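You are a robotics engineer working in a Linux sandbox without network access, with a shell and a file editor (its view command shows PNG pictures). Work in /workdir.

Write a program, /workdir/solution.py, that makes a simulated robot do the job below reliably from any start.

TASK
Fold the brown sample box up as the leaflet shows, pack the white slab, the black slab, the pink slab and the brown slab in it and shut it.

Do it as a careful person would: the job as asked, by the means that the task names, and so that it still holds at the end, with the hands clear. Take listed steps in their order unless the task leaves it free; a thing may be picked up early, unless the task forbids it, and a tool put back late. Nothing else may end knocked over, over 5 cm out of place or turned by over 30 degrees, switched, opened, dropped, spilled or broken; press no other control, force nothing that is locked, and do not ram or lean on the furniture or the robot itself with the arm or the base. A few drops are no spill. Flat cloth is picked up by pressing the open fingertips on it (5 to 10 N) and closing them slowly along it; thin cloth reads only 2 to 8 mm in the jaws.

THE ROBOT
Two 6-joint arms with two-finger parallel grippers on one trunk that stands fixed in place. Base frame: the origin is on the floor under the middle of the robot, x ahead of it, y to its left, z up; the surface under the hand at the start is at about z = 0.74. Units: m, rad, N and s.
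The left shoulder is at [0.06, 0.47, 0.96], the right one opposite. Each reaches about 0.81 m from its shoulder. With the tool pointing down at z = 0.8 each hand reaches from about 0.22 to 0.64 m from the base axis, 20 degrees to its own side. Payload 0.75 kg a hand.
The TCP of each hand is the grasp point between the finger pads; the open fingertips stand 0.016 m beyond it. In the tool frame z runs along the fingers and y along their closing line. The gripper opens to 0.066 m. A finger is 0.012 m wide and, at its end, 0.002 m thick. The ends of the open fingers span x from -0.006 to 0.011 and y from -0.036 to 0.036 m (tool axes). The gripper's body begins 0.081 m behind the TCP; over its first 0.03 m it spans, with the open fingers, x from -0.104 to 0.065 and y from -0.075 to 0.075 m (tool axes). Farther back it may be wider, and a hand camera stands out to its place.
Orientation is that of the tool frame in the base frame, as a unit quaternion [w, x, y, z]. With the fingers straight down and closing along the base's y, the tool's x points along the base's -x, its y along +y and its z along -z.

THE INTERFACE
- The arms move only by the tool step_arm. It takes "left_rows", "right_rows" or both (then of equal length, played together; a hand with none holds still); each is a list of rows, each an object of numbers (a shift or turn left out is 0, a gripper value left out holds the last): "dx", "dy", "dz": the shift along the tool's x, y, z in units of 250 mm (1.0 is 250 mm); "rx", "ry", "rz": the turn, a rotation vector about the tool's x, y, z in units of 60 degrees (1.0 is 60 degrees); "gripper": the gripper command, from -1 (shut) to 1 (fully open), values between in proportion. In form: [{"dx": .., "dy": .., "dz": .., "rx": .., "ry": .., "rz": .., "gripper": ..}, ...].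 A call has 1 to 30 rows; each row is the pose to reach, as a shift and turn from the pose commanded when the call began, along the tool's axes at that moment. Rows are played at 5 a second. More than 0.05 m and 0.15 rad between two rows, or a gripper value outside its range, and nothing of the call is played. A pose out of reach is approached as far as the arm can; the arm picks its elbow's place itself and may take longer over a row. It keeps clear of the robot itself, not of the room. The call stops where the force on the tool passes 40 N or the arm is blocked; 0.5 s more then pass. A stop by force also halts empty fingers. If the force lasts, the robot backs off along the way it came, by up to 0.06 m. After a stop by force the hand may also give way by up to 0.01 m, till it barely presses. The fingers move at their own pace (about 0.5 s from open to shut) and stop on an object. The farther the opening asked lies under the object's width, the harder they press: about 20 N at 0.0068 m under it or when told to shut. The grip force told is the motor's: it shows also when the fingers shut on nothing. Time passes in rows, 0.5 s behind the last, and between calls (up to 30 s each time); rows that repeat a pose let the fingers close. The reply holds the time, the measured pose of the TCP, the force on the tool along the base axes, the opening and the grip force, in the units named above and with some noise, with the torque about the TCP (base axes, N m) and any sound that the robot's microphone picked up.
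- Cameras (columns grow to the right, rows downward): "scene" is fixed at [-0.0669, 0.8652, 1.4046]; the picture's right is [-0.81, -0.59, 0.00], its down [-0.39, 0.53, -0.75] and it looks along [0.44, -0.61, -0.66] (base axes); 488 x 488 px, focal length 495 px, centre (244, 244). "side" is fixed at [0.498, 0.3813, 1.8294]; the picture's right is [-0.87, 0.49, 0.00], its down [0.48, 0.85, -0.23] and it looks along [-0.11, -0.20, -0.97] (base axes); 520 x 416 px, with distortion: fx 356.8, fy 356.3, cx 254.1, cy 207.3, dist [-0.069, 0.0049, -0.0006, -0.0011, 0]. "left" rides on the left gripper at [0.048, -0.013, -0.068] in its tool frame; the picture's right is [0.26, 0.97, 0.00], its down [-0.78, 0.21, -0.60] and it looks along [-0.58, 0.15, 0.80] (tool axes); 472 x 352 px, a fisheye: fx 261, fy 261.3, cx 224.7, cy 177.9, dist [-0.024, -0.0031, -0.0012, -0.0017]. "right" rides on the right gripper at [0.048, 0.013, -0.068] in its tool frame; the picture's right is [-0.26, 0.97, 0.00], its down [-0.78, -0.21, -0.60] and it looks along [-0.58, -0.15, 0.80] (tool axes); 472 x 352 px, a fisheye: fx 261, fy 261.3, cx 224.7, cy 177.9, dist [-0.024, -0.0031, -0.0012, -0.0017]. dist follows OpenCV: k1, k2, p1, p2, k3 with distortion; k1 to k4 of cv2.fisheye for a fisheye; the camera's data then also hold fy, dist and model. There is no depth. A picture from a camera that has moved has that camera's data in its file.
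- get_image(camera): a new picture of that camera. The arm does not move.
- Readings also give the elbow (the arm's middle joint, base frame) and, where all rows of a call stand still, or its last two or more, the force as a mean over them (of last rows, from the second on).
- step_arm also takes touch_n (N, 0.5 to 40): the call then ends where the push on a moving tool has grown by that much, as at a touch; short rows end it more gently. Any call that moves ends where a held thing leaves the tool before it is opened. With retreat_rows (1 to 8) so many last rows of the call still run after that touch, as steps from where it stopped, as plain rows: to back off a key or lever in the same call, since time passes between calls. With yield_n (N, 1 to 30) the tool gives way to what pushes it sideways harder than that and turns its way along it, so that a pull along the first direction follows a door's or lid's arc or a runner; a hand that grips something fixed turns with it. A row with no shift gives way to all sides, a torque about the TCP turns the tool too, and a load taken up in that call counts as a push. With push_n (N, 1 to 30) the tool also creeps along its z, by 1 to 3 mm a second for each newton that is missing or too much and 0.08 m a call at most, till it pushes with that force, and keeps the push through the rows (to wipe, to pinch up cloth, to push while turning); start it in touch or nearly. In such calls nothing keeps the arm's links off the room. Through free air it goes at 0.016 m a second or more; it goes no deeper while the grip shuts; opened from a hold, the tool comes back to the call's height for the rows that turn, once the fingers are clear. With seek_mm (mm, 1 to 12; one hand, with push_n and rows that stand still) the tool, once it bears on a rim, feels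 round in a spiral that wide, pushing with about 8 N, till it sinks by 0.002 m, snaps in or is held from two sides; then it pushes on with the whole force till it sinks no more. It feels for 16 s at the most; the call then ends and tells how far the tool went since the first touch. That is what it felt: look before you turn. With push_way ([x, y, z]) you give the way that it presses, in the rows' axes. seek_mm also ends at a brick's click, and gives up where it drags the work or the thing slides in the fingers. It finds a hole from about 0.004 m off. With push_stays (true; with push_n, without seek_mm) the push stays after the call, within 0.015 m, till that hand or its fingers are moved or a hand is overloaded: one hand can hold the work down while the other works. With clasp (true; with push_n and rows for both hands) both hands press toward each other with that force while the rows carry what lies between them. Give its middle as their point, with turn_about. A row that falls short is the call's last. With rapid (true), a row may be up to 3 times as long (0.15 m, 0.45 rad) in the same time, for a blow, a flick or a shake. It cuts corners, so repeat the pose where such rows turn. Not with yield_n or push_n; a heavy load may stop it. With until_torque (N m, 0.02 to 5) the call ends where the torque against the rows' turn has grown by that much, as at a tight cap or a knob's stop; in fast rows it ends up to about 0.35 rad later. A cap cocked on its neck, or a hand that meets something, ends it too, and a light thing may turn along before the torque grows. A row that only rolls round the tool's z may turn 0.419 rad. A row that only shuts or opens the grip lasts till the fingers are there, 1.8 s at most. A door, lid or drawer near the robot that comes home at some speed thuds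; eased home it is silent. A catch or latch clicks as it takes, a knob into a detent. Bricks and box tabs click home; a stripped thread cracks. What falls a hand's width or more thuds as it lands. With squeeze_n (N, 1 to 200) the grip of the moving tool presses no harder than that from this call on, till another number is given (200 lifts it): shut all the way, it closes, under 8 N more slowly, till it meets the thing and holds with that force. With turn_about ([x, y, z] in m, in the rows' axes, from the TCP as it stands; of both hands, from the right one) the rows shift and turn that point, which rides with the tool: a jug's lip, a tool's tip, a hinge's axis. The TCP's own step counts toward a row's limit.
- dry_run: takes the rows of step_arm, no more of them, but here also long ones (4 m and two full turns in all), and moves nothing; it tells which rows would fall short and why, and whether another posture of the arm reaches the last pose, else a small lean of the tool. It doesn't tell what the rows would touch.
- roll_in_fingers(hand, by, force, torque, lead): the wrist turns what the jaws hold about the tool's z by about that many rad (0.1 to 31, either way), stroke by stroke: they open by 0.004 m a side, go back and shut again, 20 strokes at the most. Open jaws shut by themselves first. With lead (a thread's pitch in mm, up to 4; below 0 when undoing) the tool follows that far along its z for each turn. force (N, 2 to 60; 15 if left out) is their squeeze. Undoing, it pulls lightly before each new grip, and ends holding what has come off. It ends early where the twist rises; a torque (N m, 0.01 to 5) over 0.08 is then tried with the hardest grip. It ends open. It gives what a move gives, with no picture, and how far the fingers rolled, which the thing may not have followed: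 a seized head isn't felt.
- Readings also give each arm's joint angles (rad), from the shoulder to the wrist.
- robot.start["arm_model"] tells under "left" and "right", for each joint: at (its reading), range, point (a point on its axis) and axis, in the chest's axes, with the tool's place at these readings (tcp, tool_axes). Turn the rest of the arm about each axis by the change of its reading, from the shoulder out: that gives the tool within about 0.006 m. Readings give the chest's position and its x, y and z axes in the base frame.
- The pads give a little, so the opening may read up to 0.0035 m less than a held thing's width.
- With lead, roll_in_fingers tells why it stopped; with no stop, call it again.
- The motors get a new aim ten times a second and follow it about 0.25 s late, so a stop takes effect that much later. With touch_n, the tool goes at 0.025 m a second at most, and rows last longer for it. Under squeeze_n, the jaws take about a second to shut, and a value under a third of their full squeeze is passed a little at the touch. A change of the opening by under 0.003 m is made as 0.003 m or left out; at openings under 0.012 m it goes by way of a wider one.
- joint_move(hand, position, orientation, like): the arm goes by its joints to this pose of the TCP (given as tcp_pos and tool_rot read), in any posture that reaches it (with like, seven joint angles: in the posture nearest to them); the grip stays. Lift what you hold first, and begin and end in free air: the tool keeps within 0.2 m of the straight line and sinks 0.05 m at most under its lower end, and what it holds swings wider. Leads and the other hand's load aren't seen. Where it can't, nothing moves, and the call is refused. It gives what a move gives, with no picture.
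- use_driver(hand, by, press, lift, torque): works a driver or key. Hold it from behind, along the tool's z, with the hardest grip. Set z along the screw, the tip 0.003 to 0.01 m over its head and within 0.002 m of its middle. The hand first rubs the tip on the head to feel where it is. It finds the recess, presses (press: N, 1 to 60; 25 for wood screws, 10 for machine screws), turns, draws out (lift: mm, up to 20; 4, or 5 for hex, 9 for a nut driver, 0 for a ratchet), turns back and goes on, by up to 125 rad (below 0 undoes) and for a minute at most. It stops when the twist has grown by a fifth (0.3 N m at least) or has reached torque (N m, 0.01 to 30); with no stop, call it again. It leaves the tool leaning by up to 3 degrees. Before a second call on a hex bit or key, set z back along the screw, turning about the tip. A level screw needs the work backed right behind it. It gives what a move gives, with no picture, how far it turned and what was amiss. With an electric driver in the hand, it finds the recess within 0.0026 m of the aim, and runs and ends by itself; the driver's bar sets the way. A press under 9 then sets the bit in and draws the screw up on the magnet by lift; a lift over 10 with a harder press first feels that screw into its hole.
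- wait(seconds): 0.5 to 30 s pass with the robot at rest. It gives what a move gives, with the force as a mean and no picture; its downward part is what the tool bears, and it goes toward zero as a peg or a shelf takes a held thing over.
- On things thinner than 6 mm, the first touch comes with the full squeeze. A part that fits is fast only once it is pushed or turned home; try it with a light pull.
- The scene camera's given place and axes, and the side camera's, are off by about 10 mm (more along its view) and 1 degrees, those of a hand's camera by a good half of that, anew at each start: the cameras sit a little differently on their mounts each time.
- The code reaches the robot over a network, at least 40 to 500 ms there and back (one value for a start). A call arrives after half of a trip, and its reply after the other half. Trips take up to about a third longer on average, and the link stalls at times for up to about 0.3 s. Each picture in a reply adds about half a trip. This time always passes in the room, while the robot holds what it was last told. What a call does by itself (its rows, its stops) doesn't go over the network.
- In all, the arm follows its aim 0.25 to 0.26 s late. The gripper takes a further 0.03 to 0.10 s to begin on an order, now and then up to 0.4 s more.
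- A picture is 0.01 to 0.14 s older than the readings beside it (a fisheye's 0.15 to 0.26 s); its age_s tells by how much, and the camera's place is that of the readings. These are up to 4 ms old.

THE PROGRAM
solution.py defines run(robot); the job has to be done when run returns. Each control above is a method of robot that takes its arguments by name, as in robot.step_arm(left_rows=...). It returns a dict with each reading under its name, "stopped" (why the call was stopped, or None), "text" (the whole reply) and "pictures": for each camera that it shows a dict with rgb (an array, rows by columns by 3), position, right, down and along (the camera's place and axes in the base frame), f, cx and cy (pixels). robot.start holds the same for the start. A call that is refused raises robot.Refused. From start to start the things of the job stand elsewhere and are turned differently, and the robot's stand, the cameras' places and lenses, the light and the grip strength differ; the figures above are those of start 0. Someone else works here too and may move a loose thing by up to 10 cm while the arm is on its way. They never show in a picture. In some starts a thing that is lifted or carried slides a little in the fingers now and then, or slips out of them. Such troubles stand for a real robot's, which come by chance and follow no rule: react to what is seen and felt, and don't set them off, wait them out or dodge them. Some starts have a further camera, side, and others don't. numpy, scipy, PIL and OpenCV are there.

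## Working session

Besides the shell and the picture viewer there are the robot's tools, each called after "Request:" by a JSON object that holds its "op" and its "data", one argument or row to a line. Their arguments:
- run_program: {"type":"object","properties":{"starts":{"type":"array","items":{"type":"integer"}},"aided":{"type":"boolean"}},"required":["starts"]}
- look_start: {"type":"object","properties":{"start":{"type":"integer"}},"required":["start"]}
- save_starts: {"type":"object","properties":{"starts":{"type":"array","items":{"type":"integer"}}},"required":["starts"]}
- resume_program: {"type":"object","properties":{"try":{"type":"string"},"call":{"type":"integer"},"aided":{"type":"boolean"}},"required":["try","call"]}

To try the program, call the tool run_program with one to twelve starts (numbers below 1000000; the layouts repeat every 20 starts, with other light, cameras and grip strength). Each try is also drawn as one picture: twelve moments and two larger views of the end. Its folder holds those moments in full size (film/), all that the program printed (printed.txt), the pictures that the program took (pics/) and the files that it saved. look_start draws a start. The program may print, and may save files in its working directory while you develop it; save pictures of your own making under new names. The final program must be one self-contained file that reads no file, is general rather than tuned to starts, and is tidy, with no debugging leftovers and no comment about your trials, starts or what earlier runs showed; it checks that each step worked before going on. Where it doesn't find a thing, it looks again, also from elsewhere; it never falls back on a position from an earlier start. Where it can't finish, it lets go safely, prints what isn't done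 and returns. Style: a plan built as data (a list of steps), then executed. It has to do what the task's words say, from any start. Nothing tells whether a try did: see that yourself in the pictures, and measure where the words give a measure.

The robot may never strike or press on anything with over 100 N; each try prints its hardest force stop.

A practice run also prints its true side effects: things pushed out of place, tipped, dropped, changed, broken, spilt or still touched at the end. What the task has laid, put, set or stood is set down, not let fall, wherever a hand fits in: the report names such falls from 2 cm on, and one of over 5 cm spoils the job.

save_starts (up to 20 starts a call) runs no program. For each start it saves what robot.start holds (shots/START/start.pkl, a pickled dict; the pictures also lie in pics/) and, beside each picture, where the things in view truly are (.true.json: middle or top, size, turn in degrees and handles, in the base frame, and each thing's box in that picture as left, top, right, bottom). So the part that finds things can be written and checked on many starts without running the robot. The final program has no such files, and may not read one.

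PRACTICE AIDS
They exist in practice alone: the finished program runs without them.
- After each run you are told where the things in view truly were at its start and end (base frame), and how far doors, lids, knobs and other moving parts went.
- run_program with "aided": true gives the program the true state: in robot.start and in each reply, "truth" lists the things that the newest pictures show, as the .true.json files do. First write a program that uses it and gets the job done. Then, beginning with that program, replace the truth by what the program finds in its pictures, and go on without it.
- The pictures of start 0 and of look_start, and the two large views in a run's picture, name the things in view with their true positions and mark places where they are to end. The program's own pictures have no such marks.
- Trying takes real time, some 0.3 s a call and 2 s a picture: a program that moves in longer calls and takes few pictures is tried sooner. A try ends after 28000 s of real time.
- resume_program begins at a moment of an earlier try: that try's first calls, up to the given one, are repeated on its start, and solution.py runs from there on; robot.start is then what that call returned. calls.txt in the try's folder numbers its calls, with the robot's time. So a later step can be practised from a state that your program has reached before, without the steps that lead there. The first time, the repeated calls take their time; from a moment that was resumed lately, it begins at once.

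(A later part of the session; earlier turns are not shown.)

```bash
cd /workdir/dev; cat explib.py prim.py exp.py b.py dry.py m.py t_fold.py all.py
```

```text
import pickle
DOWN = np.diag([-1.0, 1.0, -1.0])
D2R = math.pi / 180
np.set_printoptions(linewidth=200, suppress=True, precision=1)
SHORT = {'left side': 'S-', 'right side': 'S+', 'left front ear': 'FE-', 'right front ear': 'FE+', 'left back ear': 'BE-', 'right back ear': 'BE+',
         'front wall': 'FW', 'wall top': 'WT', 'inner wall': 'IW', 'back wall': 'BW', 'lid': 'LID', 'lid flap': 'FLAP', 'left lid wing': 'W-', 'right lid wing': 'W+'}
TRUE = {'left side': 'side-', 'right side': 'side+', 'left front ear': 'front ear-', 'right front ear': 'front ear+', 'left back ear': 'back ear-', 'right back ear': 'back ear+',
         'front wall': 'front', 'wall top': 'rim', 'inner wall': 'inner', 'back wall': 'back', 'lid': 'lid', 'lid flap': 'flap', 'left lid wing': 'wing-', 'right lid wing': 'wing+'}
SHOW = None
def tstate(reply):
    T = {t['name']: t for t in reply.get('truth', [])}
    b = T.get('brown sample box')
    s = '' if b is None else 'box %d,%d,%d y%d t%d ' % (*(np.array(b['centre']) * 1000).round(), b['yaw'], b['tilt'])
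    return s + ' '.join('%s=%.0f' % (v, T['brown sample box ' + k]['now']) for k, v in SHORT.items() if 'brown sample box ' + k in T and abs(T['brown sample box ' + k]['now']) > 1.5 and (SHOW is None or v in SHOW))
def tplace(reply):
    b = [t for t in reply['truth'] if t['name'] == 'brown sample box'][0]
    return np.array([b['centre'][0], b['centre'][1], b['yaw'] * D2R])
def at(tip, R, gap, finger=0, push=NONE):
    return Pose(np.asarray(tip, float) - R @ np.array([TIP_X, finger * gap / 2, TIP]), R, gap, np.asarray(push, float))

class Counted:
    def __init__(self, robot): self.r, self.n, self.start, self.Refused = robot, 0, robot.start, robot.Refused
    def __getattr__(self, k):
        f = getattr(self.r, k)
        def call(*a, **kw):
            self.n += 1; return f(*a, **kw)
        return call

class Lab:
    def mark(self, name):
        arms = {h: {k: v for k, v in a.__dict__.items() if k != 'world'} for h, a in self.B.arms.items()}
        pickle.dump(dict(n=self.robot.n, x=self.w.x, mount=self.w.mount, arms=arms, t0=self.t0, truth=self.truth), open('mark_%s.pkl' % name, 'wb'))
        print('MARK', name, self.robot.n)
    def restore(self):
        import base64
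        d = pickle.loads(base64.b64decode(STATE))
        self.robot.n, self.w.x, self.w.mount, self.t0 = d['n'], d['x'], d['mount'], d['t0']
        self.truth = {**d['truth'], **self.truth}
        for h, a in self.B.arms.items(): a.__dict__.update(d['arms'][h])
    def __init__(self, robot):
        robot = Counted(robot)
        self.robot, self.w = robot, World()
        self.B = Body(robot, self.w); self.L = self.B.arms['left']; self.Rt = self.B.arms['right']
        self.truth = {}; self.log = []; self.saved = []
        self.note(robot.start)
        if STATE: self.restore()
    def note(self, r):
        self.truth.update({t['name']: t for t in r.get('truth', [])})
    def go(self, path, hand='left', tag=None, **kw):
        s = self.B.play(hand, path, **kw); self.note(self.B.reply)
        a = self.B.arms[hand]; r = self.B.reply
        self.log.append((hand, tag, ik(hand, *a.command, a.q), a.q.copy(), np.r_[r[hand + '_wrist_force'], r[hand + '_torque']], a.side.copy(), a.bias.copy()))
        pickle.dump(self.log, open('log.pkl', 'wb'))
        if s: print(s[-130:])
        if tag or s: self.say(tag or 'stop', hand)
        return s
    def say(self, tag, hand='left'):
        a = self.B.arms[hand]; Rb = Rz(self.w.x['box'][2])
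        print('%-8s e%s r%s F%s g%.1f/%.0f | %s' % (tag, (Rb.T @ (a.now.p - a.aim.p) * 1000).round().astype(int), (Rb.T @ rotvec(a.now.R @ a.aim.R.T) / D2R).round(1), (Rb.T @ a.force).round().astype(int), a.gap * 1000,
              self.B.reply[hand + '_grasp_force'], tstate({'truth': list(self.truth.values())})), re.findall(r'(?i)sound.*|heard.*|click.*', self.B.reply['text'])[:1] or '')
    def shot(self, name='left'):
        r = self.robot.get_image(camera=name); self.note(r)
        return View(name, r['pictures'][name], self.B.arms[name].q.copy() if name in HANDS else None)
    def P(self, X, Y, Z=0.0):
        b = self.w.x['box']; return np.array([b[0], b[1], TABLE]) + Rz(b[2]) @ np.array([X, Y, Z])
    def D(self, X, Y, Z=0.0):
        return Rz(self.w.x['box'][2]) @ np.array([X, Y, Z], float)
    def calibrate(self):
        w, L = self.w, self.L
        v = View('scene', self.robot.start['pictures']['scene'])
        w.search([v], np.array([.39, .24, .1]), .2, .8, .01, .06)
        w.fit([v], {'box': (w.x['box'], [.05, .05, .1]), 'scene': (0, LENS_SPREAD)}, (6, 4, 3, 2))
        views, ms = [], []
        for X, Y, Z, yaw, lean in ((0, 0, .16, 0, (0, 0)), (0, -.08, .10, -1.2, (.35, 0)), (-.04, .08, .10, -1.9, (-.3, .2)), (0, .2, .10, -.6, (-.3, -.3)), (.02, 0, .09, .6, (0, -.4)), (-.06, -.03, .09, -.3, (.2, .3))):
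            R = rot([lean[0], lean[1], 0]) @ Rz(yaw) @ DOWN
            self.go([Pose(self.P(X, Y, Z), R, OPEN)], step=0.035)
            v = self.shot(); p, R = pose_of(self.B.reply, 'left'); told = (R.T @ (v.told[0] - p), R.T @ v.told[1])
            ms.append(find_mount(v, told)[0]); views.append(v)
        w.mount['left'] = (np.median(ms, 0), told[1])
        w.search(views[:3], w.x['box'], .05, .15, .005, .03)
        q = w.fit(views, {'box': (w.x['box'].copy(), [.05, .05, .1]), 'left': (0, ARM_SPREAD)}, (24, 16, 12, 8, 5, 3, 2))
        print('calib q%.2f' % q, w.x['left'] * 1000, (w.x['box'] - tplace(self.robot.start)) * [1000, 1000, 57])
        self.views = views
        self.t0 = tplace({'truth': list(self.truth.values())}), w.x['box'].copy()
    def relocate(self):
        """box from truth, in the left arm's gauge; creases from truth"""
        t = tplace({'truth': list(self.truth.values())}); t0, b0 = self.t0
        self.w.x['box'] = b0 + Rz(b0[2] - t0[2]) @ (t - t0)
        for k, n in TRUE.items():
            if 'brown sample box ' + k in self.truth: self.w.x[n] = np.array([self.truth['brown sample box ' + k]['now'] * D2R])
    def orient(self, p, y, z=-EZ, hand='left'):
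        best = None
        for s in (1, -1):
            R = np.array([np.cross(s * y, z), s * y, z]).T
            q = ik(hand, p, R)
            if q is not None and (best is None or abs(q[5]) < best[0]): best = (abs(q[5]), s, R)
        return best[1:]
    def above(self, pose, back=0.03, z=0.88, hand='left'):
        """up, over by joints, down to `back` before the pose along the tool"""
        a = self.B.arms[hand].aim
        if a.p[2] < z - .005: self.go([a._replace(p=np.r_[a.p[:2], z], push=NONE)], hand)
        pre = pose._replace(p=pose.p - pose.R[:, 2] * back, push=NONE)
        self.go([pre._replace(p=np.r_[pre.p[:2], max(pre.p[2], z)])], hand, by_joints=True)
        self.B.arms[hand].fix = (np.eye(3), NONE)
        self.go([pre, pre], hand); self.B.trim(hand)
    def hover(self, target, height=0.009, see=True, **kw):
        """comes to just above target() so that no joint turns back on the rest of the way"""
        L = self.L; pose = target()
        self.above(pose._replace(p=pose.p + EZ * .04), 0)
        q = L.solve(pose, L.aim_q)
        d = L.solve(pose._replace(p=pose.p + EZ * height), q) - q
        d = np.where(d < 0, -1, 1) * np.maximum(np.abs(d), [.006, .006, .006, .004, .006, .004])
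        self.go([L.pose_at(q + d * k, pose.gap) for k in (3, 2)]); self.B.trim('left')
        self.go([L.pose_at(q + d, pose.gap)] * 2); self.B.trim('left', 1.0); L.aim_q = L.q.copy()
        if see: self.see(**kw)
    def leave(self, gap, back=0.04, hand='left', tag=None):
        a = self.B.arms[hand].aim._replace(gap=gap, push=NONE)
        self.go([a, a, a._replace(p=a.p - a.R[:, 2] * back)], hand, squeeze_n=200, tag=tag)
    def see(self, spread=(.003, .003, .02), creases={}, reaches=(8, 5, 3, 2), tag='see', search=None):
        w = self.w; v = self.shot(); before = {k: x.copy() for k, x in w.x.items()}
        if search: w.search([v], w.x['box'], *search)
        q = w.fit([v], {'box': (w.x['box'].copy(), spread), **{k: (w.x[k].copy(), s) for k, s in creases.items()}}, reaches)
        c = w.camera(v, wobble=np.zeros(6))[0]; M = rot(v.wobble[3:])
        self.L.fix = (M, c + v.wobble[:3] - M @ c)
        mine = {k: x.copy() for k, x in w.x.items()}; self.relocate(); true = dict(w.x); w.x.update(mine)
        print('%s q%.2f moved%s err%s wob%s%s' % (tag, q, (mine['box'] - before['box']) * [1000, 1000, 57], (mine['box'] - true['box']) * [1000, 1000, 57], v.wobble[:3] * 1000, v.wobble[3:] / D2R),
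              ' '.join('%s %.0f/%.0f' % (k, mine[k][0] / D2R, true[k][0] / D2R) for k in creases))
        self.saved.append((tag, v.lens, v.joints, before, mine, true, dict(w.mount)))
        pickle.dump(self.saved, open('views.pkl', 'wb'))
        return q
    def look(self, X=0, Y=0, Z=.16, yaw=0):
        self.above(Pose(self.P(X, Y, Z), Rz(self.w.x['box'][2] + yaw) @ DOWN, OPEN), 0)
        v = self.shot(); self.say('look'); before = {k: x.copy() for k, x in self.w.x.items()}; self.relocate()
        self.saved.append(('look', v.lens, v.joints, before, None, {k: x.copy() for k, x in self.w.x.items()}, dict(self.w.mount)))
        pickle.dump(self.saved, open('views.pkl', 'wb'))
    def drag(self, goal, press=4):
        self.relocate()
        R = Rz(self.w.x['box'][2]) @ DOWN; F = -EZ * press
        c = self.P(0, 0.03, CARD)
        self.above(at(c, R, OPEN), 0.01)
        self.go([at(c, R, OPEN), at(c, R, OPEN, 0, F)], step=0.005)
        self.w.x['box'] = np.array(goal, float)
        self.go([at(self.P(0, .03, CARD), Rz(goal[2]) @ DOWN, OPEN, 0, F)], step=0.012, turn=0.06, tag='drag')
        self.leave(OPEN)
def swung(pose, point, axis, angle, **kw):
    M = rot(axis * angle)
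    return pose._replace(p=point + M @ (pose.p - point), R=M @ pose.R, **kw)
def arc(pose, point, axis, a0, a1, shift=NONE, **kw):
    n = max(1, math.ceil(abs(a1 - a0) / 0.09))
    return [swung(pose, point, axis, a0 + (a1 - a0) * i / n, **kw)._replace() if shift is NONE else
            (lambda q: q._replace(p=q.p + shift * i / n))(swung(pose, point, axis, a0 + (a1 - a0) * i / n, **kw)) for i in range(1, n + 1)]

def earpinch(lab, sx, roll=40, sq=15, lean=0, lift=.006, turn=.11):
    g = 0.054
    def spot():
        out = lab.D(sx, 0); c = lab.P(sx * (0.0932 + g / 2), 0.122, 0.005 * abs(math.sin(lean)))
        return at(c, lab.orient(c, out, unit(lab.D(0, -math.sin(lean), -math.cos(lean))))[1], g)
    lab.hover(spot)
    P = spot(); F = -EZ * 6; out = lab.D(sx, 0); s = np.sign(P.R[:, 1] @ out)
    lab.go([P, P._replace(push=F)], step=0.004, tag='seat')
    lab.go([P._replace(push=F, gap=0)] * 2, squeeze_n=sq, tag='close')
    if lab.L.gap < .03: lab.leave(0.03); return False
    h = lab.P(sx * .0915, .122, .0015)
    lab.go(arc(P._replace(gap=0), h, np.cross(out, EZ), 0, roll * D2R, EZ * lift), tag='roll')
    a = lab.L.aim; ok = lab.L.gap > .03
    if ok: lab.go([a._replace(gap=.05, p=a.p + a.R[:, 1] * s * .003)] * 2, squeeze_n=200)
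    lab.leave(0.05 if ok else .01, tag='off'); return ok

def crease(lab, hinge, out0, width, th, e=85, top=138, d=.022, sq=200, press=3, dwell=0, flat_to=None, shift=NONE):
    out = lab.D(*out0); ax = np.cross(out, EZ); h = lab.P(*hinge, .0015)
    way = lambda t: rot(ax * t) @ out
    e = e * D2R; a = way(e); n = np.cross(a, ax)
    s, R = lab.orient(h + a * .03, n, -a)
    def pose(t, extra=0.0, inner=0.0):
        edge = h + way(t) * width
        g = min(OPEN, d * math.tan(e - t) + .003 / math.cos(e - t) + extra + inner)
        return at(edge - a * d + n * (extra + .0015 * math.cos(e - t)), R, g, s)
    P0 = pose(th, .006, .006)
    lab.above(P0, 0.03)
    lab.go([P0], step=0.01)
    path = [pose(t) for t in np.linspace(th, e, 6)]
    P1 = path[-1]._replace(gap=0)
    lab.go(path + [P1, P1], step=0.01, squeeze_n=sq, tag='pinch')
    F = -EZ * press
    lab.go(arc(P1, h, ax, 0, top * D2R - e, shift, push=F), tag='fold')
    h = h + shift
    if dwell:
        lab.B.take(lab.robot.wait(seconds=dwell)); lab.note(lab.B.reply); lab.say('dwell')
    if not flat_to:
        lab.go(arc(lab.L.aim, h, ax, 0, -(top - 65) * D2R, push=NONE))
        lab.leave(0.03, tag='off'); return
    r = width - d
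    def pressing(t, tilt, g, F):
        t = t * D2R
        return at(h + way(t) * r + np.cross(way(t), ax) * .0015, rot(ax * ((90 + tilt) * D2R - e)) @ R, g, s, -EZ * F)
    lab.go([pressing(top + 12, top - 92, .014, 5)._replace(gap=0)], step=.006, tag='lead')
    lab.go([pressing(top + 10, top - 95, .014, 6)] * 2, step=.006, tag='open')
    lab.go([pressing(top + 12, 30, .018, 8), pressing(165, 10, .028, 10)], step=.006, tag='transfer')
    lab.go([pressing(flat_to, -3, .034, 16)] * 2, step=.006, tag='flat')
    lab.go([pressing(160, 0, .034, 6), pressing(140, 0, .034, 3), pressing(115, 0, .034, 0), pressing(90, 0, .034, 0)], step=.01, tag='back')
    lab.leave(0.034, tag='off')


GRIPPER = np.array([[x, y, z] for x in (-.104, .065) for y in (-.075, .075) for z in (-.081, -.111)])
def cramped(P):
    c = GRIPPER @ P.R.T + P.p
    return max(0, np.max((.19 - c[:, 0]) * (c[:, 2] < .87)), c[:, 0].max() - .57)

def grasp_on(lab, name, spot, way, paths=lambda P: []):
    """pinch pose on a panel: spot and finger way in the flat blank; the flip that suits the wrist best"""
    R, t = lab.w.frames()[name]
    tip, z = R @ flat(spot) + t, R @ flat(way)
    best = None
    for s in (1, -1):
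        P = at(tip, np.array([np.cross(s * R[:, 2], z), s * R[:, 2], z]).T, 0)
        qs = [ik('left', p.p, p.R) for p in [P] + paths(P)]
        if all(q is not None for q in qs):
            roll = np.unwrap([q[5] + q[3] * math.cos(q[4]) for q in qs]); cost = np.abs(roll).max() + 100 * max(cramped(p) for p in [P] + paths(P))
            if best is None or cost < best[0]: best = cost, P, s
    return best[1:]

def crease_of(lab, name):
    parent, point, out, _ = PANELS[name]
    R, t = lab.w.frames()[parent]
    return R @ flat(point) + t, R @ np.cross(flat(out), EZ)

def earfold(lab, sx, sy, end=158):
    name = ('back ear' if sy > 0 else 'front ear') + '+-'[sx < 0]
    h, ax = crease_of(lab, name); th = lab.w.x[name][0]
    P, s = grasp_on(lab, name, (sx * .124, sy * .133), (-sx, 0), lambda P: arc(P, h, ax, 0, end * D2R - th))
    lab.above(P._replace(gap=.025), 0.03)
    lab.go([P._replace(gap=.025)], step=0.01)
    lab.go([P, P, P], squeeze_n=200)
    lab.go(arc(P, h, ax, 0, end * D2R - th), tag='fold')
    lab.go(arc(P, h, ax, end * D2R - th, 90 * D2R - th))
    lab.leave(0.02)

def carry_to(lab, goal):
    a = lab.L.aim; b = lab.w.x['box']; M = Rz(goal[2] - b[2])
    lab.go([a._replace(p=flat(goal) + M @ (a.p - flat(b)), R=M @ a.R, push=NONE)], step=.012, turn=.05, tag='carry')
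    lab.w.x['box'] = np.array(goal, float)

def pitch(lab, sx, sy, angle=55, press=5, goal=None):
    name = ('back ear' if sy > 0 else 'front ear') + '+-'[sx < 0]
    h, ax = crease_of(lab, 'back' if sy > 0 else 'front')
    R, t = lab.w.frames()[name]
    way = (R.T @ -EZ)[:2]
    P, s = grasp_on(lab, name, (sx * .110, sy * .122), unit(way), lambda P: arc(P, h, ax, 0, -angle * D2R))
< truncated lines 251-256 >
...lab, goal)
    lab.w.x['back' if sy > 0 else 'front'] = np.array([.55 * (angle - 13) * D2R])
    lab.leave(0.02)

def frontup(lab, e=42, top=97, X=0.0):
    width = .107; th = lab.w.x['front'][0]; e = e * D2R
    out = lab.D(0, -1); ax = np.cross(out, EZ); h = lab.P(X, -.0965, .0015)
    way = lambda t: rot(ax * t) @ out
    a = way(e); n = np.cross(a, ax)
    s, R = lab.orient(h + a * .03, n, -a)
    edge0 = h + way(th) * width
    d = min(.068, (edge0[2] - TABLE - .008) / math.sin(e))
    def pose(t, extra=0.0, inner=0.0):
        edge = h + way(t) * width
        g = min(OPEN, d * math.tan(e - t) + .003 / math.cos(e - t) + extra + inner)
        return at(edge - a * d + n * (extra + .0015 * math.cos(e - t)), R, g, s)
    P0 = pose(th, .005, .010); print('d', d, P0.gap)
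    lab.above(P0, d + .01)
    lab.go([P0], step=0.015, tag='in')
    path = [pose(t) for t in np.linspace(th, e, 6)]
    P1 = at(h + a * .043, R, 0)
    lab.go(path[:2] + [at(h + a * .043, R, .014), P1, P1, P1], step=0.006, squeeze_n=200, tag='pinch')
    lab.go(arc(P1, h, ax, 0, top * D2R - e, push=-EZ * 2), tag='fold')
    lab.go(arc(P1, h, ax, top * D2R - e, 48 * D2R - e))
    a = lab.L.aim._replace(gap=.02, push=NONE)
    lab.go([a, a, a._replace(p=a.p - a.R[:, 2] * .07)], tag='off')
    lab.w.x['front'] = np.array([45 * D2R])

def curl(f, r, i, along):
    """(inward, up) of a point on the inner wall, from the front crease"""
    angles = np.cumsum([f, r, i]) * D2R; L = np.array([.0515, .007, along])
    return np.array([-L @ np.cos(angles), L @ np.sin(angles) + .0015])

def rollover(lab, X=-.0, r=.027):
    f0, r0, i0 = (lab.w.x[k][0] / D2R for k in ('front', 'rim', 'inner'))
    ax = lab.D(-1, 0)
    s, R0 = lab.orient(lab.P(X, -.1, .05), lab.D(0, -1))
    if R0[:, 0] @ lab.D(1, 0) * X < 0: print('camera side', R0[:, 0])
    def pose(state, lean, gap, finger=0, lift=0.0, F=0.0, along=r):
        u, z = curl(*state, along); phi = sum(state) * D2R
        u, z = u - .0015 * abs(finger) * math.sin(phi), z - .0015 * abs(finger) * math.cos(phi)
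        return at(lab.P(X, -.0965 + u, z + lift), rot(ax * lean * D2R) @ R0, gap, s * finger, -EZ * F)
    keys = np.array([(f0, r0, i0), (88, max(r0, 8), max(i0, 25)), (90, 13, 60)])
    states = [a + (b - a) * t for a, b in zip(keys, keys[1:]) for t in np.linspace(0, 1, 8)]
    P0 = pose(states[0], sum(states[0]) - 90, .024)
    lab.above(P0, .035)
    lab.go([P0], step=.01)
    lab.go([P0._replace(gap=0)] * 3, squeeze_n=200, tag='pinch')
    lab.go([pose(st, sum(st) - 90, 0) for st in states[1:]], tag='curl')
    lab.go([pose((90, 14, 64), 70, .014, 1, F=4)] * 2)
    lab.go([pose((90, 15, 72), 35, .028, 1, F=5), pose((90, 16, 88), -12, .032, 1, F=6)], tag='pivot')
    lab.go([pose((90, 16, 88), -12, .0, 1, F=6)], step=.003)
    lab.go([pose((90, 16, 88), 22, .0, -1, F=6, along=r + .003)], tag='swap')
    lab.go([pose((90, 16, 88), 22, .055, -1, F=6, along=r + .003)], step=.003, tag='wide')
    lab.go([pose((90, 30, 90), 5, .05, -1, F=8, along=r + .003)], step=.004, tag='down')
    lab.go([pose((90, 50, 90), 0, .04, -1, F=8, along=r + .003)], step=.004, tag='down')
    lab.shot('left'); lab.mark('v')
    P = at(lab.P(X, -.093, .020), R0, 0, 0, -EZ * 2)
    lab.go([pose((90, 70, 90), 0, .022, -1, F=5, along=r + .003)], step=.004, tag='squeeze')
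    lab.go([P._replace(gap=.014), P, P, P], step=.004, tag='squeeze'); print(lab.B.reply['text'][-200:])
    lab.leave(.03, .05, tag='off')

def rimover(lab, X=0.0, r=-.0045, top=(70, 92, 0), press=6):
    f0, r0, i0 = (lab.w.x[k][0] / D2R for k in ('front', 'rim', 'inner'))
    ax = lab.D(-1, 0)
    s, R0 = lab.orient(lab.P(X, -.1, .05), lab.D(0, -1))
    def pose(state, gap, F=0.0):
        u, z = curl(*state, r)
        return at(lab.P(X, -.0965 + u, z), rot(ax * (sum(state) - 90) * D2R) @ R0, gap, 0, -EZ * F)
    keys = np.array([(f0, r0, i0), (65, 30, 0), top, (48, 46, 2)])
    P0 = pose(keys[0], .020)
    lab.above(P0, .065)
    lab.go([P0], step=.01)
    lab.go([P0._replace(gap=0)] * 3, squeeze_n=200, tag='pinch')
    for a, b, F in zip(keys, keys[1:], (press, press, 0)):
        lab.go([pose(a + (b - a) * t, 0, F) for t in np.linspace(0, 1, 7)[1:]], tag='rim')
    lab.leave(.02, .065, tag='off')

def rollover(lab, X=-.0, r=.020):
    f0, r0, i0 = (lab.w.x[k][0] / D2R for k in ('front', 'rim', 'inner'))
    ax = lab.D(-1, 0)
    s, R0 = lab.orient(lab.P(X, -.1, .05), lab.D(0, -1))
    def pose(state, lean, gap, finger=0, lift=0.0, F=0.0, along=r):
        u, z = curl(*state, along); phi = sum(state) * D2R
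        u, z = u - .0015 * abs(finger) * math.sin(phi), z - .0015 * abs(finger) * math.cos(phi)
        return at(lab.P(X, -.0965 + u, z + lift), rot(ax * lean * D2R) @ R0, gap, s * finger, -EZ * F)
    keys = np.array([(f0, r0, i0), (85, 68, 10)])
    states = [a + (b - a) * t for a, b in zip(keys, keys[1:]) for t in np.linspace(0, 1, 12)]
    P0 = pose(states[0], sum(states[0]) - 90, .024)
    lab.above(P0, .045)
    lab.go([P0], step=.01)
    lab.go([P0._replace(gap=0)] * 3, squeeze_n=200, tag='pinch')
    lab.go([pose(st, sum(st) - 90, 0) for st in states[1:]], tag='curl')
    kw = dict(in_step=True)
    lab.go([pose((85, 72, 9), 70, .014, 1, F=4)] * 2, tag='open')
    lab.go([pose((88, 79, 10), 35, .030, 1, F=6), pose((90, 86, 11), -15, .036, 1, F=8)], tag='pivot', **kw)
    lab.go([pose((90, 86, 11), -15, .013, 1, F=8)], step=.0018, tag='close', **kw)
    r2 = r + .013
    lab.go([pose((90, 86, 11), 7, .013, 1, F=8), pose((90, 87, 13), 20, .013, -1, F=7, along=r2)], tag='swap')
    lab.mark('u')
    lab.go([pose((90, 87, 13), 20, .058, -1, F=7, along=r2)], step=.0018, tag='wide', **kw)
    lab.go([pose((90, 88, 28), 3, .050, -1, F=8, along=r2), pose((90, 88, 36), 0, .042, -1, F=8, along=r2)], step=.003, tag='down', **kw)
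    lab.go([pose((90, 88, 52), 0, .032, -1, F=8, along=r2)], step=.003, tag='down', **kw)
    lab.mark('v')
    P = at(lab.P(X, -.093, .020), R0, 0, 0, -EZ * 2)
    lab.go([pose((90, 88, 72), 0, .02, -1, F=5, along=r2)], step=.003, tag='squeeze', **kw)
    lab.go([P._replace(gap=.014), P, P, P], step=.004, tag='squeeze')
    lab.leave(.04, .05, tag='off')

def lock(lab):
    ax = lab.D(-1, 0)
    s, R0 = lab.orient(lab.P(0, -.1, .05), lab.D(0, -1))
    def pose(z, lean, gap, F=0.0):
        "outer fingertip on the front wall"
        return at(lab.P(0, -.098, z), rot(ax * lean * D2R) @ R0, gap, s, -EZ * F)
    def go(tag, *ps, g=None):
        for _ in range(3):
            if not lab.go([p if g is None else p._replace(gap=g) for p in ps], step=.003, turn=.04, tag=tag): break
    go('low', pose(.028, 0, .028), pose(.016, 0, .026))
    go('sq', pose(.016, 0, .022), pose(.017, -6, .02), pose(.017, -9, .014), g=0)
    go('over', pose(.016, 0, .010, 5), pose(.016, 8, .010, 8), g=0)
    go('over', pose(.016, 13, .010, 14), g=0)
    go('back', pose(.018, 0, .010, 0), g=0)

def backpitch(lab, angle=95, goal=None):
    P = lab.L.aim._replace(push=NONE)
    h, ax = crease_of(lab, 'back')
    lab.go(arc(P, h, ax, 0, -angle / 2 * D2R), tag='pitch')
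    lab.go(arc(P, h, ax, -angle / 2 * D2R, -angle * D2R), tag='pitch')
    lab.go(arc(P, h, ax, -angle * D2R, 0), tag='back')
    if goal is not None: carry_to(lab, goal)
    lab.leave(.04, .05, tag='off')

def pressrim(lab, forces=(10, 20), X=0.0):
    s, R = lab.orient(lab.P(X, -.09, .06), lab.D(1, 0))
    P = at(lab.P(X, -.0905, .055), R, OPEN)
    lab.above(P, .02)
    for F in forces: lab.go([P, P._replace(push=-EZ * F), P._replace(push=-EZ * F)], step=.005, tag='rim')
    lab.leave(OPEN, .03, tag='off')

def wing1(lab, sx, end=95, goal=None):
    name = 'wing' + '+-'[sx < 0]
    h, ax = crease_of(lab, name); th = lab.w.x[name][0]
    P, s = grasp_on(lab, name, (sx * .110, .290), unit((-sx * .05, -1)), lambda P: arc(P, h, ax, 0, end * D2R - th))
    lab.above(P._replace(gap=.035), 0.04)
    lab.go([P._replace(gap=.035)], step=0.01)
    lab.go([P, P, P], squeeze_n=200, tag='pinch')
    lab.go(arc(P, h, ax, 0, end * D2R - th), tag='fold')
    lab.go(arc(P, h, ax, end * D2R - th, 48 * D2R - th))
    if goal is not None: carry_to(lab, goal)
    lab.leave(0.025, tag='off'); lab.w.x[name] = np.array([46 * D2R])

def overfold(lab, name, spot, e, top=148, d=.017, flat_to=180, goal=None):
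    w = lab.w; beta = w.x['back'][0]; th = w.x[name][0] / D2R; width = .043; r = width - d
    out0 = PANELS[name][2]
    def hinge(b):
        R, t = w.frames(dict(w.x, back=np.array([b]), lid=w.x['lid'] * b / beta))['lid']
        return R @ flat(spot) + t, R @ flat(out0), R @ np.cross(flat(out0), EZ)
    def pose(b, t, hand, gap, finger=1, F=0.0, along=r):
        """the fingertip on the panel's back (finger 1) with the panel at t and the fingers at hand degrees"""
        h, out, ax = hinge(b)
        way, z = rot(ax * t * D2R) @ out, -rot(ax * hand * D2R) @ out
        y = s * np.cross(-z, ax)
        return at(h + way * along + np.cross(way, ax) * .0015 * finger, np.array([np.cross(y, z), y, z]).T, gap, s * finger, -EZ * F)
    best = None
    for s in (1, -1):
        qs = [ik('left', *pose(b, t, t, 0)[:2]) for b, t in ((beta, e), (0, 90), (0, 120), (0, top))]
        if any(q is None for q in qs): continue
        cost = np.abs(np.unwrap([q[5] + q[3] * math.cos(q[4]) for q in qs])).max()
        if best is None or cost < best[0]: best = cost, s
    s = best[1]
    P0 = pose(beta, (e + th) / 2, e, .036, 0)
    lab.above(P0, .03)
    lab.go([P0], step=.01)
    P1 = pose(beta, e, e, 0, 0)
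    lab.go([P1, P1, P1], squeeze_n=200, tag='pinch')
    lab.go([pose(beta * (1 - k), e + (90 - e) * k, e + (90 - e) * k, 0, 0) for k in np.linspace(0, 1, 7)[1:]], tag='down')
    lab.go([pose(0, t, t, 0, 0, 3) for t in np.linspace(90, top, 12)[1:]], tag='fold')
    lab.go([pose(0, top + 2, top - 22, .013, 1, 5)], step=.004, tag='open', in_step=True)
    lab.go([pose(0, top + 4, top - 45, .026, 1, 6), pose(0, 160, 92, .028, 1, 7)], step=.004, tag='pivot', in_step=True)
    lab.go([pose(0, flat_to, 92, .028, 1, 12)] * 2, step=.004, tag='flat')
    lab.go([pose(0, t, 92, .028, 1, F) for t, F in ((165, 6), (145, 4), (125, 2), (105, 1))], step=.006, tag='back')
    P1 = pose(0, 92, 92, 0, 0)
    lab.go([P1, P1, P1], squeeze_n=200, tag='again')
    lab.go([pose(beta * k, 92, 92, 0, 0) for k in np.linspace(0, 1, 6)[1:]])
    if goal is not None: carry_to(lab, goal)
    lab.leave(.03, tag='off'); w.x[name] = np.array([90 * D2R])
SHOW = ('WT', 'IW', 'BW', 'LID', 'FLAP', 'W-', 'W+')
def run(robot):
    lab = Lab(robot); lab.relocate()
    pressrim(lab)
    wing1(lab, 1, goal=(.405, .22, 0)); lab.look(0, .15, .30, 1.57)
    wing1(lab, -1); lab.look(0, .15, .30, 1.57); lab.mark('w')
    overfold(lab, 'flap', (0, .3295), 30); lab.look(0, .15, .30, 1.57); lab.mark('x')
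    overfold(lab, 'wing-', (-.0868, .25), 78, goal=(.38, .22, 0)); lab.look(0, .15, .30, 1.57); lab.mark('y')
    overfold(lab, 'wing+', (.0868, .25), 78); lab.look(0, .15, .30, 1.57); lab.mark('z')
import sys,glob,base64,pickle,py_compile,os
# usage: b.py exp.py [run mark]
os.chdir('/workdir/dev')
src=''.join(open(n+'.py').read() for n in open('parts.txt').read().split())
state=None
if len(sys.argv)>2:
    f=sorted(glob.glob('../runs/*%s*/mark_%s.pkl'%(sys.argv[2],sys.argv[3])))[-1]
    raw=open(f,'rb').read(); state=base64.b64encode(raw); print(f.split('/')[2],'call',pickle.loads(raw)['n'])
open('../solution.py','w').write(src+'\nSTATE = %r\n'%state+open(sys.argv[1]).read())
py_compile.compile('../solution.py',doraise=True)
# kinematic dry run of ../solution.py (built with a mark): checks reach and gripper-body clearances
import sys,pickle,numpy as np,os
os.chdir('/tmp')
G={}; exec(compile(open('/workdir/solution.py').read(),'solution.py','exec'),G)
start=pickle.load(open('/workdir/shots/11/start.pkl','rb'))
class R:
    Refused=Exception
    def __init__(s): s.start=start
    def wait(s,**k): return start
def play(self,hand,path,step=.025,turn=.11,by_joints=False,**o):
    arm=self.arms[hand]; plan=arm.plan(path,step,turn,by_joints)
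    lo,xm,xM,reach,q4=9,9,0,0,9
    for row in plan:
        P=arm.pose_at(row.q,row.gap)
        c=np.array([[x,y,z] for x in(-.104,.065) for y in(-.075,.075) for z in(-.081,-.111)])@P.R.T+P.p
        lo=min(lo,c[:,2].min()-.74); xM=max(xM,c[:,0].max())
        if (c[:,2]<.86).any(): xm=min(xm,c[c[:,2]<.86,0].min())
        reach=max(reach,np.linalg.norm(P.p-P.R[:,2]*.1997-G['SHOULDER'][hand])); q4=min(q4,abs(row.q[4]))
    arm.aim_q,arm.grip,arm.push,arm.side,arm.command=plan[-1]; arm.q=arm.aim_q.copy(); arm.gap=arm.grip if arm.grip>0 else .045
    self.info='rows %d low %d xmin %d xmax %d reach %d q4min %.2f q %s'%(len(plan),lo*1000,min(xm,.999)*1000,xM*1000,reach*1000,q4,np.degrees(arm.q).round().astype(int))
    if lo<.01 or xm<.19 or reach>.59 or len(plan)>45 or '-v' in sys.argv: print('   !',self.info)
G['Body'].play=play
L=G['Lab']
L.say=lambda s,tag,hand='left': print(tag,s.B.info)
L.shot=lambda s,*a,**k: None
L.see=lambda s,*a,**k: 1
L.relocate=lambda s: None
L.mark=lambda s,n: None
def look(s,X=0,Y=0,Z=.16,yaw=0): s.above(G['Pose'](s.P(X,Y,Z),G['Rz'](s.w.x['box'][2]+yaw)@G['DOWN'],.066),0)
L.look=look
G['run'](R())
import sys,glob,cv2,numpy as np,os
# usage: m.py run pattern [cols] [scale]
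run=sys.argv[1]
if not os.path.isdir(run): run=sorted(glob.glob('/workdir/runs/*'+run+'*'))[-1]
fs=[]
for pat in sys.argv[2].split(','):
    fs+=sorted(glob.glob(f'{run}/pics/{pat}.png')) if not pat.startswith('film') else sorted(glob.glob(f'{run}/{pat}.png'))
cols=int(sys.argv[3]) if len(sys.argv)>3 else 3
W=int(sys.argv[4]) if len(sys.argv)>4 else 472
H=int(W*0.78)
ims=[]
for f in fs:
    im=cv2.imread(f); k=min(W/im.shape[1],H/im.shape[0]); im=cv2.resize(im,None,fx=k,fy=k,interpolation=cv2.INTER_CUBIC if k>1 else cv2.INTER_AREA)
    im=(255*(im/255.)**0.8).astype(np.uint8)
    c=np.zeros((H,W,3),np.uint8); c[:im.shape[0],:im.shape[1]]=im[:H,:W]
    cv2.putText(c,os.path.basename(f)[:-4],(3,14),0,0.5,(0,255,255),1); ims.append(c)
while len(ims)%cols: ims.append(np.zeros((H,W,3),np.uint8))
cv2.imwrite('/workdir/pics/tmp.png',np.vstack([np.hstack(ims[i:i+cols]) for i in range(0,len(ims),cols)]))
print(len(fs))
from all import *
import pickle,glob,sys
from t_cal import draw
L=[]
for f in sorted(glob.glob('../runs/*/views.pkl')):
    for rec in pickle.load(open(f,'rb')):
        if rec[0]=='look': L.append((f[8:11],)+rec)
print(len(L),[l[0] for l in L])
ims=[]
for run,tag,lens,joints,before,mine,true,mount in [L[int(i)] for i in sys.argv[1:]]:
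    w=World(); w.x=dict(true); w.mount=mount; v=View('left',lens,joints)
    im=draw(w,v,1); ims.append((255*(im/255.)**.8).astype(np.uint8))
if ims: cv2.imwrite('../pics/tmp.png',np.vstack([np.hstack(ims[i:i+3]) for i in range(0,len(ims),3)]))
import os
_d=os.path.dirname(os.path.abspath(__file__))
exec(compile(''.join(open(f'{_d}/{n}.py').read() for n in open(_d+'/parts.txt').read().split()),'lib','exec'))
STATE=None
```

```bash
cd /workdir; sed -n 96,112p dev/prim.py | head -30; ls runs | tail -5; ls runs/029_start11; cat shots/11/pics/*scene*.true.json | head -c 3500; ls shots/11/pics
```

```text
    way = (R.T @ -EZ)[:2]
    P, s = grasp_on(lab, name, (sx * .110, sy * .122), unit(way), lambda P: arc(P, h, ax, 0, -angle * D2R))
    lab.above(P._replace(gap=.025), 0.04)
    lab.go([P._replace(gap=.025)], step=0.01)
    lab.go([P, P, P], squeeze_n=200, tag='pinch')
    lab.go(arc(P, h, ax, 0, -angle * D2R, push=-EZ * press), tag='pitch')
    lab.go(arc(P, h, ax, -angle * D2R, 0), tag='back')
    if goal is not None: carry_to(lab, goal)
    lab.w.x['back' if sy > 0 else 'front'] = np.array([.55 * (angle - 13) * D2R])
    lab.leave(0.02)

def frontup(lab, e=42, top=97, X=0.0):
    width = .107; th = lab.w.x['front'][0]; e = e * D2R
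    out = lab.D(0, -1); ax = np.cross(out, EZ); h = lab.P(X, -.0965, .0015)
    way = lambda t: rot(ax * t) @ out
    a = way(e); n = np.cross(a, ax)
    s, R = lab.orient(h + a * .03, n, -a)
025_start11
026_start11
027_start11
028_start11
029_start11
calls.txt
film
film.png
log.pkl
mark_w.pkl
mark_x.pkl
mark_y.pkl
mark_z.pkl
pics
printed.txt
solution.py
views.pkl
{"time_s": 0.0, "things": [{"name": "brown sample box", "centre": [0.375, 0.269, 0.741], "size": [0.183, 0.193, 0.003], "yaw": 1.0, "tilt": 0, "foot_top_z": [0.74, 0.743], "box": [211, 207, 337, 290]}, {"name": "white slab", "centre": [0.456, -0.212, 0.759], "size": [0.05, 0.07, 0.02], "yaw": 10.0, "tilt": 0, "foot_top_z": [0.749, 0.769], "box": [320, 112, 347, 134]}, {"name": "brown sample box inside", "top": [0.375, 0.271, 0.743], "size": [0.156, 0.156], "yaw": 1.0}, {"name": "black slab", "centre": [0.545, -0.199, 0.759], "size": [0.05, 0.07, 0.02], "yaw": 5.0, "tilt": 0, "foot_top_z": [0.749, 0.769], "box": [285, 106, 313, 128]}, {"name": "pink slab", "centre": [0.441, -0.108, 0.759], "size": [0.05, 0.07, 0.02], "yaw": 7.0, "tilt": 0, "foot_top_z": [0.749, 0.769], "box": [308, 131, 337, 156]}, {"name": "brown slab", "centre": [0.53, -0.095, 0.759], "size": [0.05, 0.07, 0.02], "yaw": 12.0, "tilt": 0, "foot_top_z": [0.749, 0.769], "box": [272, 124, 300, 148]}, {"name": "sample job board", "centre": [0.493, -0.154, 0.744], "size": [0.2, 0.22, 0.009], "yaw": 8.0, "tilt": 0, "foot_top_z": [0.74, 0.749], "box": [257, 107, 360, 166]}, {"name": "brown sample box inner wall", "centre": [0.379, 0.09, 0.741], "handles": [[0.38, 0.072, 0.741]], "moves": "turns", "axis": [-1.0, -0.03, 0.0], "pivot": [0.379, 0.115, 0.741], "now": 0.0, "shut_open": [90.0, 0.0], "box": [269, 182, 352, 216]}, {"name": "brown sample box front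 wall", "centre": [0.378, 0.147, 0.741], "moves": "turns", "axis": [-1.0, -0.03, 0.0], "pivot": [0.377, 0.173, 0.741], "now": -0.0, "shut_open": [90.0, 0.0], "box": [256, 194, 346, 232]}, {"name": "brown sample box left side", "centre": [0.257, 0.266, 0.741], "moves": "turns", "axis": [-0.03, 1.0, 0.0], "pivot": [0.283, 0.267, 0.741], "now": 0.0, "shut_open": [90.0, 0.0], "box": [299, 233, 360, 299]}, {"name": "brown sample box wall top", "centre": [0.378, 0.118, 0.741], "moves": "turns", "axis": [-1.0, -0.03, 0.0], "pivot": [0.378, 0.122, 0.741], "now": -0.0, "shut_open": [90.0, 0.0], "box": [268, 193, 346, 218]}, {"name": "brown sample box left front ear", "centre": [0.261, 0.144, 0.741], "handles": [[0.272, 0.121, 0.741]], "moves": "turns", "axis": [-1.0, -0.03, 0.0], "pivot": [0.259, 0.173, 0.741], "now": -0.0, "shut_open": [90.0, 0.0], "box": [338, 217, 366, 240]}, {"name": "brown sample box right side", "centre": [0.492, 0.272, 0.741], "moves": "turns", "axis": [0.03, -1.0, 0.0], "pivot": [0.466, 0.271, 0.741], "now": 0.0, "shut_open": [90.0, 0.0], "box": [189, 201, 255, 259]}, {"name": "brown sample box right front ear", "centre": [0.495, 0.15, 0.741], "handles": [[0.491, 0.127, 0.741]], "moves": "turns", "axis": [-1.0, -0.03, 0.0], "pivot": [0.495, 0.179, 0.741], "now": -0.0, "shut_open": [90.0, 0.0], "box": [235, 188, 266, 207]}, {"name": "brown sample box back wall", "centre": [0.371, 0.391, 0.741], "moves": "turns", "axis": [1.0, 0.03, 0.0], "pivot": [0.372, 0.366, 0.741], "now": -0.0, "shut_open": [90.0, 0.0], "box": [197, 259, 298, 308]}, {"name": "brown sample box left back ear", "centre": [0.255, 0.388, 0.741], "handles": [[0.264, 0.41, 0.741]], "moves": "turns", "axis": [1.0, 0.03, 0.0], "pivot": [0.255, 0.359, 0.741], "now": 0.0, "shut_open": [90.0, 0.0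], "box": [287, 289, 324, 317]}]}000_left.json
000_left.png
000_left.true.json
000_right.json
000_right.png
000_right.true.json
000_scene.json
000_scene.png
000_scene.true.json
000_side.json
000_side.png
000_side.true.json
```

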